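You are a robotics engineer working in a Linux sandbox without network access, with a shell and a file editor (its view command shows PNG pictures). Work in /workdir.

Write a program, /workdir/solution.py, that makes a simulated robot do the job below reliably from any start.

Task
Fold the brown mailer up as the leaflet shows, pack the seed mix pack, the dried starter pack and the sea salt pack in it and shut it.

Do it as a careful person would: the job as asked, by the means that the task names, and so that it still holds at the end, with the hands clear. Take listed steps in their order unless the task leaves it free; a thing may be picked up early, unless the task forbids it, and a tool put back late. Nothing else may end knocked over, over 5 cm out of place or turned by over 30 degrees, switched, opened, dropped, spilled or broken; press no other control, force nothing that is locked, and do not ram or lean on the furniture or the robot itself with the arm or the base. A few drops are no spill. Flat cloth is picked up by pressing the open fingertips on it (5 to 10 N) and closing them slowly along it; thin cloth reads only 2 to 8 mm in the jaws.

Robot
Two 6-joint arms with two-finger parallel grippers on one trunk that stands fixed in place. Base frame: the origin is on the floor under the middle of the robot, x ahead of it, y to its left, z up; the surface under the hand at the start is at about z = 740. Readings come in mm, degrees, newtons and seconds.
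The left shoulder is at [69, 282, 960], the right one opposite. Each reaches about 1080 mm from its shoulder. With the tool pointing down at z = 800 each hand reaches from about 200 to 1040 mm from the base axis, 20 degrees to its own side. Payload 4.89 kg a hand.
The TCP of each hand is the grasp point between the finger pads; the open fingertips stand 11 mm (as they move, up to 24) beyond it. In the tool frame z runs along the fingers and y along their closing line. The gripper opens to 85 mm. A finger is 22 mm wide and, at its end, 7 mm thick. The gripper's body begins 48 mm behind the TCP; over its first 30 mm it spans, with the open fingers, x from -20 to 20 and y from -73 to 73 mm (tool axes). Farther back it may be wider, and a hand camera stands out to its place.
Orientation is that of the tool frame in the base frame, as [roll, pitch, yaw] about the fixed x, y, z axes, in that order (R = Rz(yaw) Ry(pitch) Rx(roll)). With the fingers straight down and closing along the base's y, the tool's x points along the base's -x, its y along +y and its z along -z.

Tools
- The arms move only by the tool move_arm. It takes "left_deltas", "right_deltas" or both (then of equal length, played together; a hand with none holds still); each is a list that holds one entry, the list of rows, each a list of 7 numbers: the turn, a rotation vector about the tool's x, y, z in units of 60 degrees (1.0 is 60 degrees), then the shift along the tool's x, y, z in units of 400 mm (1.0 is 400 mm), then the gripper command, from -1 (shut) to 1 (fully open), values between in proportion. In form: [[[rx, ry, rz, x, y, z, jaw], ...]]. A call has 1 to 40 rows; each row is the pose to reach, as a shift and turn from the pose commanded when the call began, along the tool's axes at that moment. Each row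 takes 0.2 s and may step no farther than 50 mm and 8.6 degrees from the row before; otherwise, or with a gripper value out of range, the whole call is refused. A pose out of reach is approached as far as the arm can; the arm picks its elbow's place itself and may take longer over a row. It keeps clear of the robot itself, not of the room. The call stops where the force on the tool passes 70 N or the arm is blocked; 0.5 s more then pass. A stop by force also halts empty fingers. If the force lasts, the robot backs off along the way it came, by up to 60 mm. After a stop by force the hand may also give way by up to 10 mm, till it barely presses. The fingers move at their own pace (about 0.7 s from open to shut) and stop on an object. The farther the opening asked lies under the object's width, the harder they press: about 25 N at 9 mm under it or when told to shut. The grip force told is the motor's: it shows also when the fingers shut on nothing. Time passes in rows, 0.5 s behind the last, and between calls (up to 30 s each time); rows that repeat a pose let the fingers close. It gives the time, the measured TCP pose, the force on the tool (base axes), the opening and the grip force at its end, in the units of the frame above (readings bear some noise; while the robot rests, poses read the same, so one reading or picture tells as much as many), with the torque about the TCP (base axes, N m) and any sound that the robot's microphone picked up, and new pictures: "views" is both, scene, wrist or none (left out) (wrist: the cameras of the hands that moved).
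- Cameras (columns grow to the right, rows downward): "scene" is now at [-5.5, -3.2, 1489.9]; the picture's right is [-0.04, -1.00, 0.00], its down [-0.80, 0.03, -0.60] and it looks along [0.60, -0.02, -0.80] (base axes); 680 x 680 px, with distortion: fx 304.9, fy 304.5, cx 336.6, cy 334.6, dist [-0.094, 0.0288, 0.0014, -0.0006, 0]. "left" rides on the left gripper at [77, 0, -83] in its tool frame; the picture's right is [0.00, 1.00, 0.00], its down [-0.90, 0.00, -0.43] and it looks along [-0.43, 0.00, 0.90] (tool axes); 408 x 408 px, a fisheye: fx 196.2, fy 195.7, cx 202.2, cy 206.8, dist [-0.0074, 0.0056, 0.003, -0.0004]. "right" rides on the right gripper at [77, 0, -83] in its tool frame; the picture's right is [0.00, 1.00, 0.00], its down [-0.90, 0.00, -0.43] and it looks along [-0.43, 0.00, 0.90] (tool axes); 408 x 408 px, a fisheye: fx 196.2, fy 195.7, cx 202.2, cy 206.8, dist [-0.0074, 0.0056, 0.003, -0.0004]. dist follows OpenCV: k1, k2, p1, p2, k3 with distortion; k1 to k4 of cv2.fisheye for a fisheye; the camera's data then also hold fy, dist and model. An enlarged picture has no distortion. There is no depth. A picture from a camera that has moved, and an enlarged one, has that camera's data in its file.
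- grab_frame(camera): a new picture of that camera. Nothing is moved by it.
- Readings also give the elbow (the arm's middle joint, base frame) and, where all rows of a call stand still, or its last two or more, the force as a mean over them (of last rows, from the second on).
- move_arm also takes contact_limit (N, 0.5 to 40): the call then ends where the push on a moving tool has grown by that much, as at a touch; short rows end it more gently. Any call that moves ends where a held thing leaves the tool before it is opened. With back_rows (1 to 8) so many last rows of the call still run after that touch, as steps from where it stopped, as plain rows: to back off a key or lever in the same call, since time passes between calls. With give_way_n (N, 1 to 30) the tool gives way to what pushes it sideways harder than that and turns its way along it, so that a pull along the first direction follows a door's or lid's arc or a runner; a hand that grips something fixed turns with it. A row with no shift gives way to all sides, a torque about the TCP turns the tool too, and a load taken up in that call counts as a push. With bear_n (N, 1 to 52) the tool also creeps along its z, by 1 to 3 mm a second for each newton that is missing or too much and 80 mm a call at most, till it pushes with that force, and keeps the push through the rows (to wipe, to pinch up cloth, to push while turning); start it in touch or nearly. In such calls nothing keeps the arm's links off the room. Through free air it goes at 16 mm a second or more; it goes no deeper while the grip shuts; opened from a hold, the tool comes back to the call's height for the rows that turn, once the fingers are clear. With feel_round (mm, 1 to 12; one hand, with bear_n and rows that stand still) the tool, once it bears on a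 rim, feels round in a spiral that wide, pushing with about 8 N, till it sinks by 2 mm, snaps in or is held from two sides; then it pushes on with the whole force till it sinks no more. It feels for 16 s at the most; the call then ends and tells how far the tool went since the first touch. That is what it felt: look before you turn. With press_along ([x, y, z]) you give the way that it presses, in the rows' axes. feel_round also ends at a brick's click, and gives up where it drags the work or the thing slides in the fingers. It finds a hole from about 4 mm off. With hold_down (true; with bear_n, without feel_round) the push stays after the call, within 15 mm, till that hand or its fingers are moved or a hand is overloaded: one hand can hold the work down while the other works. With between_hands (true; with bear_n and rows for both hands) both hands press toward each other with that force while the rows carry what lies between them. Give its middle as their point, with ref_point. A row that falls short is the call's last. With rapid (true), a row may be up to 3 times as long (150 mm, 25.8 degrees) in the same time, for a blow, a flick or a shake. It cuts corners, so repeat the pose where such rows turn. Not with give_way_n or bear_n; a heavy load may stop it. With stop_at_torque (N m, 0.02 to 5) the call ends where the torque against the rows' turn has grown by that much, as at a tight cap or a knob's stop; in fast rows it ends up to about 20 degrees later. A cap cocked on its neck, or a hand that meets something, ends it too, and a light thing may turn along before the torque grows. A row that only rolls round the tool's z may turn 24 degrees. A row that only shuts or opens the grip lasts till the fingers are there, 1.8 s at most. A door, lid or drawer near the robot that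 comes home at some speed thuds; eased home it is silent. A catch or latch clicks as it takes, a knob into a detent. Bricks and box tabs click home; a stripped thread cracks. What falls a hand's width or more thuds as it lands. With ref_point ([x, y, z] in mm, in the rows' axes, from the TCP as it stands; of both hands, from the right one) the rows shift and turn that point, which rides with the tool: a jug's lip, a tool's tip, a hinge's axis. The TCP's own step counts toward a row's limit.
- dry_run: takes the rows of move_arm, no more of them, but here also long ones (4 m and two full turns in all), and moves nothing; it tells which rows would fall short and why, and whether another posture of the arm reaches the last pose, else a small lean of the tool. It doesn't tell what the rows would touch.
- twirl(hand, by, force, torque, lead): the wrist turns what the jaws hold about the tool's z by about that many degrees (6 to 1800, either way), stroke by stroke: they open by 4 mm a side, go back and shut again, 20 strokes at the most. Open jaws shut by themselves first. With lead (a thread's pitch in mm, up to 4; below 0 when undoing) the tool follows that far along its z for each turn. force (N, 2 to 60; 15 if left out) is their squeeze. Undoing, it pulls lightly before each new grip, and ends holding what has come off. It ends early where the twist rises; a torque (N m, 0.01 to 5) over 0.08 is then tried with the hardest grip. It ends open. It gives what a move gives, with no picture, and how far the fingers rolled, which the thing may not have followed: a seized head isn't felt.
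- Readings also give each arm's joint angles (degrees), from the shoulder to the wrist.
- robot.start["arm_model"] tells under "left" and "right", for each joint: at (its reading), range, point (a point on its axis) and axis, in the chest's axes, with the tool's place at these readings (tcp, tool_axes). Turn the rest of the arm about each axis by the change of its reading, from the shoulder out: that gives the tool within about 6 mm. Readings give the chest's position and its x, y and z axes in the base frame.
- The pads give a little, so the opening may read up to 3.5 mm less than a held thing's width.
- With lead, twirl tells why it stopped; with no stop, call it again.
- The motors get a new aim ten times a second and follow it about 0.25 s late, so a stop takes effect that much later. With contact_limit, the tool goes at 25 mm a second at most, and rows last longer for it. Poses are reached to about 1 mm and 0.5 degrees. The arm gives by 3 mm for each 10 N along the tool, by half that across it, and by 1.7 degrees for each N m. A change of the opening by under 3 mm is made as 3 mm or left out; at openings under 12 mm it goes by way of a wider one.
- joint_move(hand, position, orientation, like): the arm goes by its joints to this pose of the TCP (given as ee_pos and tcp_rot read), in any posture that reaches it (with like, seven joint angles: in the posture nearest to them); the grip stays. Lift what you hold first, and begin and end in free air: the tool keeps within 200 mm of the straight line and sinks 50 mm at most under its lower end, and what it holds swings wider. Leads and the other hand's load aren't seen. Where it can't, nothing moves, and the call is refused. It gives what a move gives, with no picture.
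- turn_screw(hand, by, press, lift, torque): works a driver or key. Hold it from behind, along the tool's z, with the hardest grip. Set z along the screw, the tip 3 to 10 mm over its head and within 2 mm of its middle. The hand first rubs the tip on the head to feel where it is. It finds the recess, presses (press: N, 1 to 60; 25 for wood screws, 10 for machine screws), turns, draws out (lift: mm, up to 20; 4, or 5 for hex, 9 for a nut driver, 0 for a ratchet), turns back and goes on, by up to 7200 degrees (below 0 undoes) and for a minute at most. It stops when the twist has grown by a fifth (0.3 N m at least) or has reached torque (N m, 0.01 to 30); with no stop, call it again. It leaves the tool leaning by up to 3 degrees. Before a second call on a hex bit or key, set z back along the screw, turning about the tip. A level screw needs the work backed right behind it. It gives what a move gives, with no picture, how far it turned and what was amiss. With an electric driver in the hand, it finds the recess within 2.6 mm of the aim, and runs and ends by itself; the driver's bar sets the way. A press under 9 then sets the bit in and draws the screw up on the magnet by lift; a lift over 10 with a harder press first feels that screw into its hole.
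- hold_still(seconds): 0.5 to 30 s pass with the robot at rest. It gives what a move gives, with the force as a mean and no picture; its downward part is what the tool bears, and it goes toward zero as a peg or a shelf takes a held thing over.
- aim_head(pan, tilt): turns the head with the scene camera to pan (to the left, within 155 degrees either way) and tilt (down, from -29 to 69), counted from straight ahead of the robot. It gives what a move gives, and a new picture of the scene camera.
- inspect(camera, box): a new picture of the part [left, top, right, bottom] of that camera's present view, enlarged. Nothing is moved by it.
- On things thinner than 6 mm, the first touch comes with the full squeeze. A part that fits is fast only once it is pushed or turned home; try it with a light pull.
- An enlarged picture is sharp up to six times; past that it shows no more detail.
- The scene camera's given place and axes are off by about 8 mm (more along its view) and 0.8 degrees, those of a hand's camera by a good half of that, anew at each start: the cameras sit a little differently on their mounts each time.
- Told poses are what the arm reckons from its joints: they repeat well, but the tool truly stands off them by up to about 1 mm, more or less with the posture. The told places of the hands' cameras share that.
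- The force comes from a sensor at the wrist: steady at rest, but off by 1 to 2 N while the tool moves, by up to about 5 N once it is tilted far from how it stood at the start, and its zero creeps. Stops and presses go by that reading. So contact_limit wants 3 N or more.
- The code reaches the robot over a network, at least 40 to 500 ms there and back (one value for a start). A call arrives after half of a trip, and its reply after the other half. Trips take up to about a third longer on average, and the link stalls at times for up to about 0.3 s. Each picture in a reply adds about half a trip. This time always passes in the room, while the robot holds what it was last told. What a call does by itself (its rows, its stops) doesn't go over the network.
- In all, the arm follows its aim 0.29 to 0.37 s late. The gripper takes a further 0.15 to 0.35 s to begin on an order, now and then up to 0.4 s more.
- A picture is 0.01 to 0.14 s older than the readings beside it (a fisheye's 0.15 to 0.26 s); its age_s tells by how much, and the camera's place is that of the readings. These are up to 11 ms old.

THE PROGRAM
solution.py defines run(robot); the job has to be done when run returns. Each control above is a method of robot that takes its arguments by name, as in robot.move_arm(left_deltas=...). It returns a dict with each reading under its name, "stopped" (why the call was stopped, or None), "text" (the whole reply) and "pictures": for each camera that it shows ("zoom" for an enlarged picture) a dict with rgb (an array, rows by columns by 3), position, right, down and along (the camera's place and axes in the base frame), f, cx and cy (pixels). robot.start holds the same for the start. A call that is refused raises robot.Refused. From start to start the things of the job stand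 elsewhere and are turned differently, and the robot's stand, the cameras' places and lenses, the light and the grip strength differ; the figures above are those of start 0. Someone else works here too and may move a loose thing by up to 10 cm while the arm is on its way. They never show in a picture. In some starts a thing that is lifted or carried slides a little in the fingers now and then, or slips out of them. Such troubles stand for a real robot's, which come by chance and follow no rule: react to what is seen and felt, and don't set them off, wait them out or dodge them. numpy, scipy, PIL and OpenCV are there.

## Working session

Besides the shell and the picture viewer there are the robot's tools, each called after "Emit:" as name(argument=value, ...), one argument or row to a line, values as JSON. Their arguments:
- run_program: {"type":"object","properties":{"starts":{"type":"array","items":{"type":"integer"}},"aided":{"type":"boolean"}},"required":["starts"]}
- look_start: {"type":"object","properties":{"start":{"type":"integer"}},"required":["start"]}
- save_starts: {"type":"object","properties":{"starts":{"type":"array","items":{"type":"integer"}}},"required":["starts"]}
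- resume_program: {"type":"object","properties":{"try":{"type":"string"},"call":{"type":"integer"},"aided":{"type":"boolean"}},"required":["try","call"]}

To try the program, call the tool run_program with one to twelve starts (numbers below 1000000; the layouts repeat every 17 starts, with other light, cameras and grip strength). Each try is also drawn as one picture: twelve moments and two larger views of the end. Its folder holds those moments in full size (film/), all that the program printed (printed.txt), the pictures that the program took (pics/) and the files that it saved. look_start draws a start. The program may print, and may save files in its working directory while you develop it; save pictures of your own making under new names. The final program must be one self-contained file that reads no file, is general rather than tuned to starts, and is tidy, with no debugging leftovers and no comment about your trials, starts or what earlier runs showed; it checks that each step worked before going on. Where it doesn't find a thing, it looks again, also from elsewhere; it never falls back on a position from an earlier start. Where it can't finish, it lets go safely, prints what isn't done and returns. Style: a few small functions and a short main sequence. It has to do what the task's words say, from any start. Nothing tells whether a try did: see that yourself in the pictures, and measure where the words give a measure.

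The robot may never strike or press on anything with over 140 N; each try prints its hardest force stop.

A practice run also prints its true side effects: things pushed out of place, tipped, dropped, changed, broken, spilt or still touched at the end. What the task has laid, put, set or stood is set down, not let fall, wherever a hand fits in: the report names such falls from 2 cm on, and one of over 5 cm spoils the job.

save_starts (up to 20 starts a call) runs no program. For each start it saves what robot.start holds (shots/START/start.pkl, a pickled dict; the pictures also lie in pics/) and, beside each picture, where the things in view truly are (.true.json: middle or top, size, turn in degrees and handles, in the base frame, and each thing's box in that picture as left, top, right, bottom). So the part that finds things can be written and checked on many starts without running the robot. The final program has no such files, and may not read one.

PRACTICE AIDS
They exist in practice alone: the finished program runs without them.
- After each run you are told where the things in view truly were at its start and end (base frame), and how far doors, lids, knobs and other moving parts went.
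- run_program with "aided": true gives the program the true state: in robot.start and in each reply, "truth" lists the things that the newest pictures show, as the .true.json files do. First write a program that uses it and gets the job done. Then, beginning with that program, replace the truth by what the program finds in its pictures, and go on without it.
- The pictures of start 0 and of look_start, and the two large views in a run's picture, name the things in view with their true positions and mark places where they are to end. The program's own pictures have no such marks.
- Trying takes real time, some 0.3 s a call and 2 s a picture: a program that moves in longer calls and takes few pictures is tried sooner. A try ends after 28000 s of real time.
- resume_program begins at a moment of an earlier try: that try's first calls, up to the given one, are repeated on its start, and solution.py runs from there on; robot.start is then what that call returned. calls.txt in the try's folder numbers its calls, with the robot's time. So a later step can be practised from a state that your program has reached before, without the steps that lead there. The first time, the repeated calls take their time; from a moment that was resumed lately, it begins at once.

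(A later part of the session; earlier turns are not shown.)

```bash
cd /workdir; cmp solution.py sol_068.py && cmp solution.py runs/069_start116/solution.py && echo "solution.py = tested build"; cat runs/06[89]_start*/printed.txt | sort | uniq -c
python3 - <<'EOF'
import glob
from PIL import Image, ImageDraw
runs = sorted(glob.glob('/workdir/runs/069*'))
S = 240
W = Image.new('RGB', (S * 6, S * 4))
for i, d in enumerate(runs):
    hand = sorted(glob.glob(d + '/pics/*_left.png') + glob.glob(d + '/pics/*_right.png'), key=lambda f: int(f.split('/')[-1].split('_')[0]))
    for j, f in enumerate((hand[-3], hand[-1])):
        im = Image.open(f).convert('RGB').crop((50, 30, 360, 340)).resize((S, S), Image.LANCZOS)
        ImageDraw.Draw(im).text((3, 3), d.split('_')[-1], fill=(255, 255, 0))
        W.paste(im, (i % 6 * S, (i // 6 * 2 + j) * S))
W.save('/workdir/pics/s.png')
EOF
for d in runs/06[89]_start*; do echo "$(basename $d) calls=$(wc -l < $d/calls.txt) grabs=$(grep -c grab_frame $d/calls.txt) $(ls $d/pics | grep -E 'png' | sed -E 's/^[0-9]+_//; s/.png//; s/left/L/; s/right/R/; s/zoom/z/; s/scene/S/' | tr -d '\n')"; done
```

```text
solution.py = tested build
     17 The mailer is folded, packed and shut.
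068_start100 calls=374 grabs=28 LRSSzzRRRLLLzzzRRzzzzzzzzzzzzRRRLLLzzzzzzzzRRzLzzzzzzzzLLLzzzzLLLzzzzRRRzLR
068_start101 calls=363 grabs=29 LRSSzzRRRLLLzzzLLzzzRRzzzzzzzzRRRLLLzzzzzzzzRzLzzzzzzzzLLLzzzzLLLzzzzRRRzLR
068_start102 calls=356 grabs=29 LRSSzzRRRLLLzzzLLzzzRRzzzzzzzRRRLLLzzzzzzzzRzLzzzzzzzzLLLzzzzLLLzzzzRRRzLR
068_start103 calls=342 grabs=27 LRSSzzRRRLLLzzzRRzzzzzzzRRRLLLzzzzzzzzRzLzzzzzzzzLLLzzzzLLLzzzzRRRzLR
068_start104 calls=385 grabs=30 LRSSzzRRRLLLzzzRRzzzzzzzzzzzzRRRLLLzzzzzzzzRzLzzzzzzzzLLLzzzzLLLzzzzLLLzzzzRRRzLR
068_start105 calls=344 grabs=26 LRSSzzRRRLLLzzzzzzzzzRRRLLLzzzzzzzzRzLzzzzzzzzLLLzzzzLLLzzzzRRRRzLR
069_start106 calls=344 grabs=28 LRSSzzRRRLLLzzzLLzzzzzzzRRRLLLzzzzzzzzRzLzzzzzzzzLLLzzzzLLLLzzzzRRRzLR
069_start107 calls=325 grabs=25 LRSSzzRRRLLLzzzzzzzRRRLLLzzzzzzzzRzLzzzzzzzzLLLzzzzLLLzzzzRRRzLR
069_start108 calls=367 grabs=27 LRSSzzRRRLLLzzzLLzzzzzzzzzzzzRRRLLLzzzzzzzzRzLzzzzzzzzLLLzzzzLLLzzzzRRRzLR
069_start109 calls=355 grabs=27 LRSSzzRRRLLLzzzRRzzzzzzzzzRRRLLLzzzzzzzzRzLzzzzzzzzLLLzzzzLLLzzzzRRRzLR
069_start110 calls=380 grabs=29 LRSSzzRRRLLLzzzLLzzzRRzzzzzzzzzRRRLLLzzzzzzzzzRzLzzzzzzzzLLLzzzzLLLzzzzRRRzLR
069_start111 calls=379 grabs=32 LRSSzzRRRLLLzzzLLzzzLLzzzzzzzzRRRLLLzzzzzzzzRzLzzzzzzzzLLLzzzzLLLzzzzLLLzzzzRRRzLR
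069_start112 calls=360 grabs=30 LRSSzzRRRLLLzzzLLzzzRRRzzzzzzzRRRLLLzzzzzzzzRzLzzzzzzzzLLLzzzzLLLzzzzRRRzLR
069_start113 calls=365 grabs=29 LRSSzzRRRLLLzzzLLzzzRRzzzzzzzzRRRLLLzzzzzzzzRzLzzzzzzzzLLLzzzzLLLzzzzRRRzLR
069_start114 calls=354 grabs=29 LRSSzzRRRLLLzzzLLzzzLLzzzzzzRRRLLLzzzzzzzzRzLzzzzzzzzLLLzzzzLLLzzzzRRRzLR
069_start115 calls=356 grabs=28 LRSSzzRRRLLLzzzRRzzzzzzzzzRRRLLLzzzzzzzzRzLzzzzzzzzLLLLzzzzLLLzzzzRRRzLR
069_start116 calls=353 grabs=29 LRSSzzRRRLLLzzzLLzzzLLzzzzzzzRRRLLLzzzzzzzzRzLzzzzzzzzLLLzzzzLLLzzzzRRRzLR
```

View /workdir/pics/s.png

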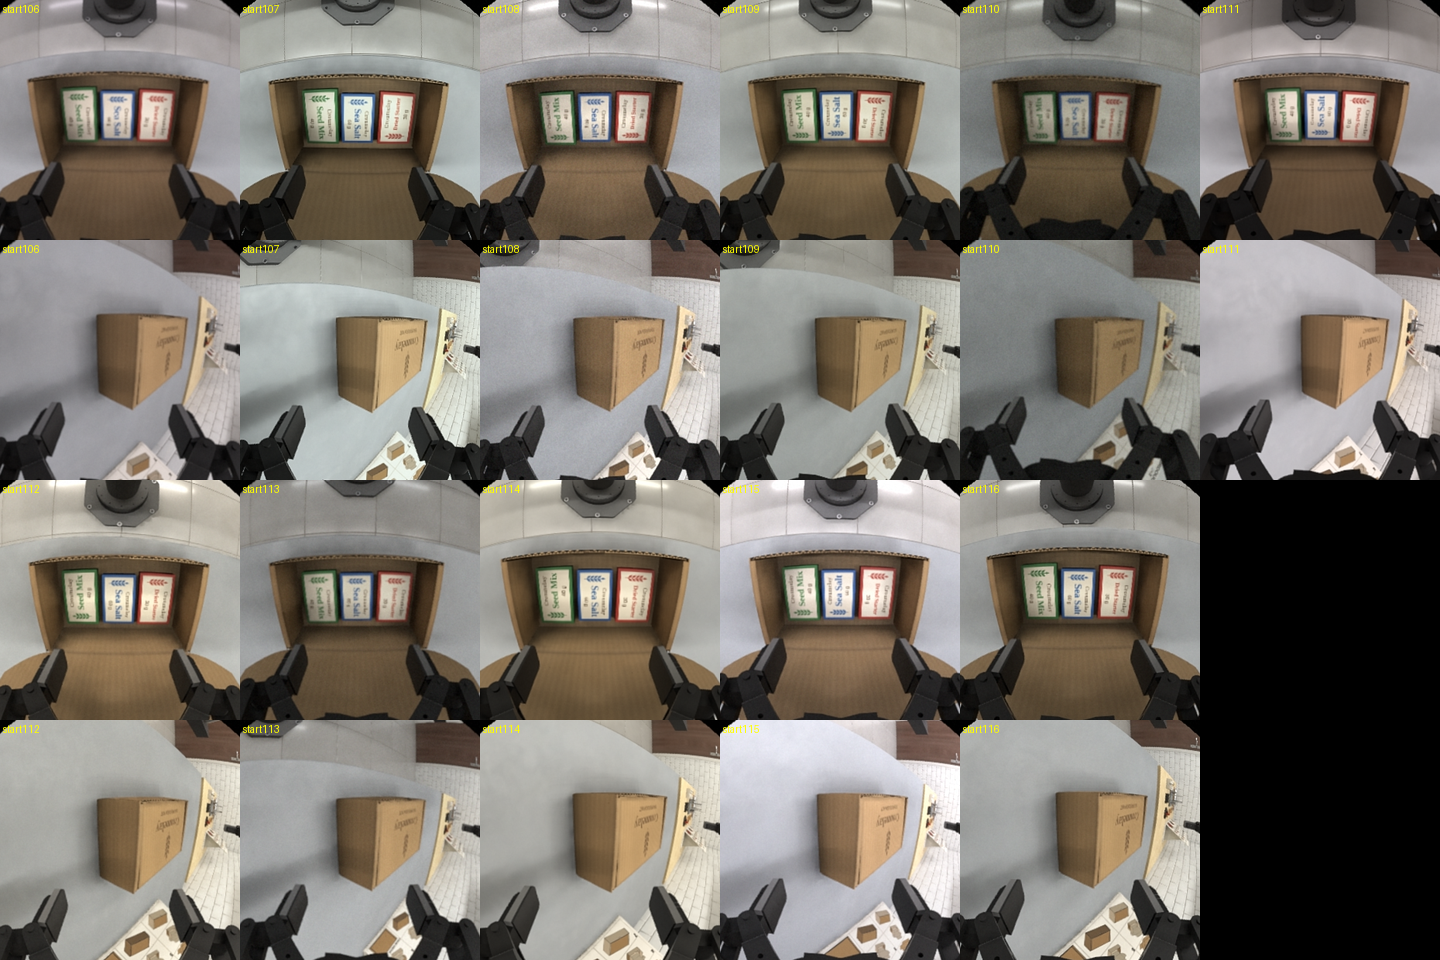

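```bash
cd /workdir && python3 - <<'EOF'
import glob
from PIL import Image, ImageDraw
def pics(d): return sorted(glob.glob(d + '/pics/*.png'), key=lambda f: int(f.split('/')[-1].split('_')[0]))
S = 165
W = Image.new('RGB', (S * 9, S * 3))
for r, d in enumerate(('runs/068_start104', 'runs/069_start111')):
    L = [f for f in pics(d) if f.endswith('left.png')][-10:-1]
    for i, f in enumerate(L):
        im = Image.open(f).convert('RGB').resize((S, S), Image.LANCZOS)
        ImageDraw.Draw(im).text((3, 3), d[-3:] + ' ' + f.split('/')[-1][:3], fill=(255, 255, 0)); W.paste(im, (i * S, r * S))
P = pics('runs/068_start100'); seq = ''.join({'l':'L','r':'R','z':'z','s':'S'}[f.split('_')[-1][0]] for f in P)
k = seq.index('RRzL'); a = P[k:k + 2]
P = pics('runs/069_start110'); seq = ''.join({'l':'L','r':'R','z':'z','s':'S'}[f.split('_')[-1][0]] for f in P)
k = seq.index('zRzL'); b = P[k - 8:k - 1]
for i, f in enumerate(a + b):
    im = Image.open(f).convert('RGB').resize((S, S), Image.LANCZOS)
    ImageDraw.Draw(im).text((3, 3), f.split('/')[1][-3:] + ' ' + f.split('/')[-1][:3], fill=(255, 255, 0)); W.paste(im, (i * S, 2 * S))
W.save('pics/s.png')
EOF
for d in runs/068_start104 runs/069_start111; do echo $d; awk '{n++; if ($4=="move_arm") m++; else {printf "%s%s", (m? " m" m " " : ""), substr($4,1,1); m=0}} END {print ""}' $d/calls.txt | tail -c 190; done
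```

```text
runs/068_start104
m4 i m13 i m6 i m13 i m3 i m3 i m12 ii m5 g m7 i m5 g m7 i m13 i m7 i m21 i m13 i m25 iii m1 g m1 g m8 g m3 iiii m1 g m1 g m4 g m3 iiii m1 g m1 g m8 g m3 iiii m1 g m1 g m9 g m3 i m30 g m4 g
runs/069_start111
m4 i m13 i m6 i m14 i m3 i m3 i m12 ii m5 g m7 i m5 g m7 i m12 i m7 i m21 i m13 i m25 iii m1 g m1 g m8 g m3 iiii m1 g m1 g m7 g m3 iiii m1 g m1 g m8 g m3 iiii m1 g m1 g m9 g m3 i m30 g m4 g
```

View /workdir/pics/s.png

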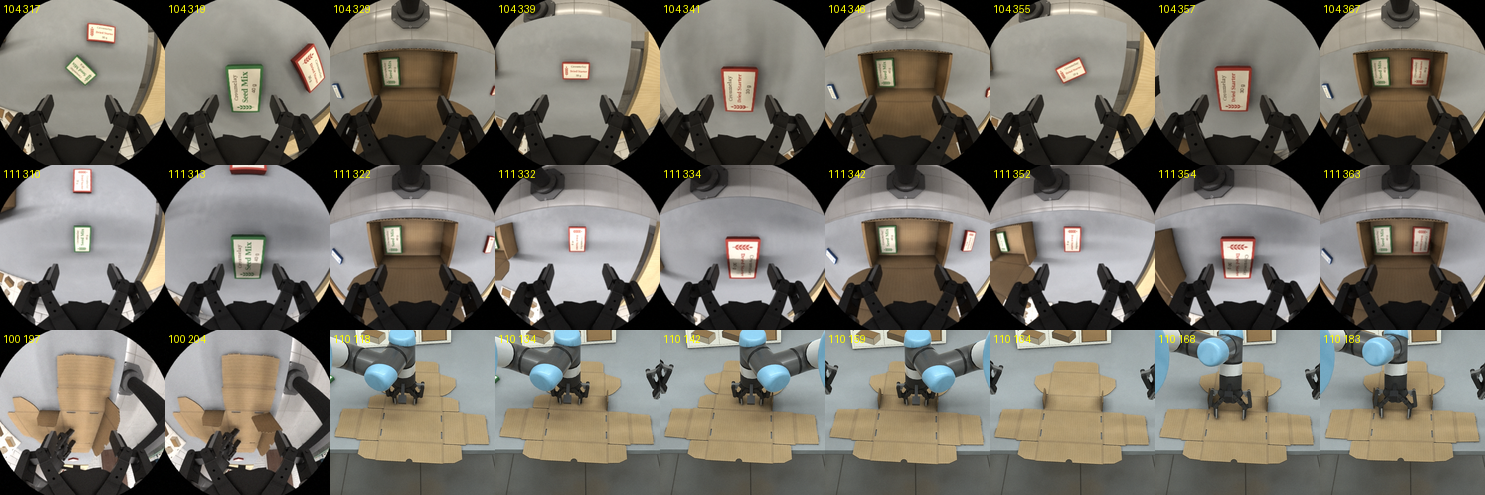

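```bash
cd /workdir && grep -nEi "truth|open\(|pickle|json|DEV|debug|RESUME|start [0-9]|run 0|TODO" solution.py; grep -n "^import\|^from\|print(" solution.py; cmp solution.py runs/069_start116/solution.py && cmp solution.py runs/068_start100/solution.py && echo "unchanged since the 17 tries"; tail -22 solution.py
```

```text
7:from contextlib import suppress
9:import cv2
10:import numpy as np
11:from scipy.optimize import least_squares
12:from scipy.spatial.transform import Rotation
1058:            print(f'Stopped: {reason}. Not done:', ', '.join(name for name, _ in STEPS[done:]))
1063:    print('The mailer is folded, packed and shut.')
unchanged since the 17 tries

STEPS = (
    ('bringing the mailer into place', set_up),
    ('creasing the front wall and the ears', crease_ends),
    ('folding and locking the sides', fold_sides),
    ('packing the three packs', pack_box),
    ('shutting the lid', shut_lid),
)


def run(robot):
    rig = Rig(robot)
    for done, (_, step) in enumerate(STEPS):
        try:
            step(rig)
        except (Failed, robot.Refused) as reason:
            print(f'Stopped: {reason}. Not done:', ', '.join(name for name, _ in STEPS[done:]))
            for side in HAND:
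                with suppress(Failed, robot.Refused):
                    withdraw(rig, side)
            return
    print('The mailer is folded, packed and shut.')
```

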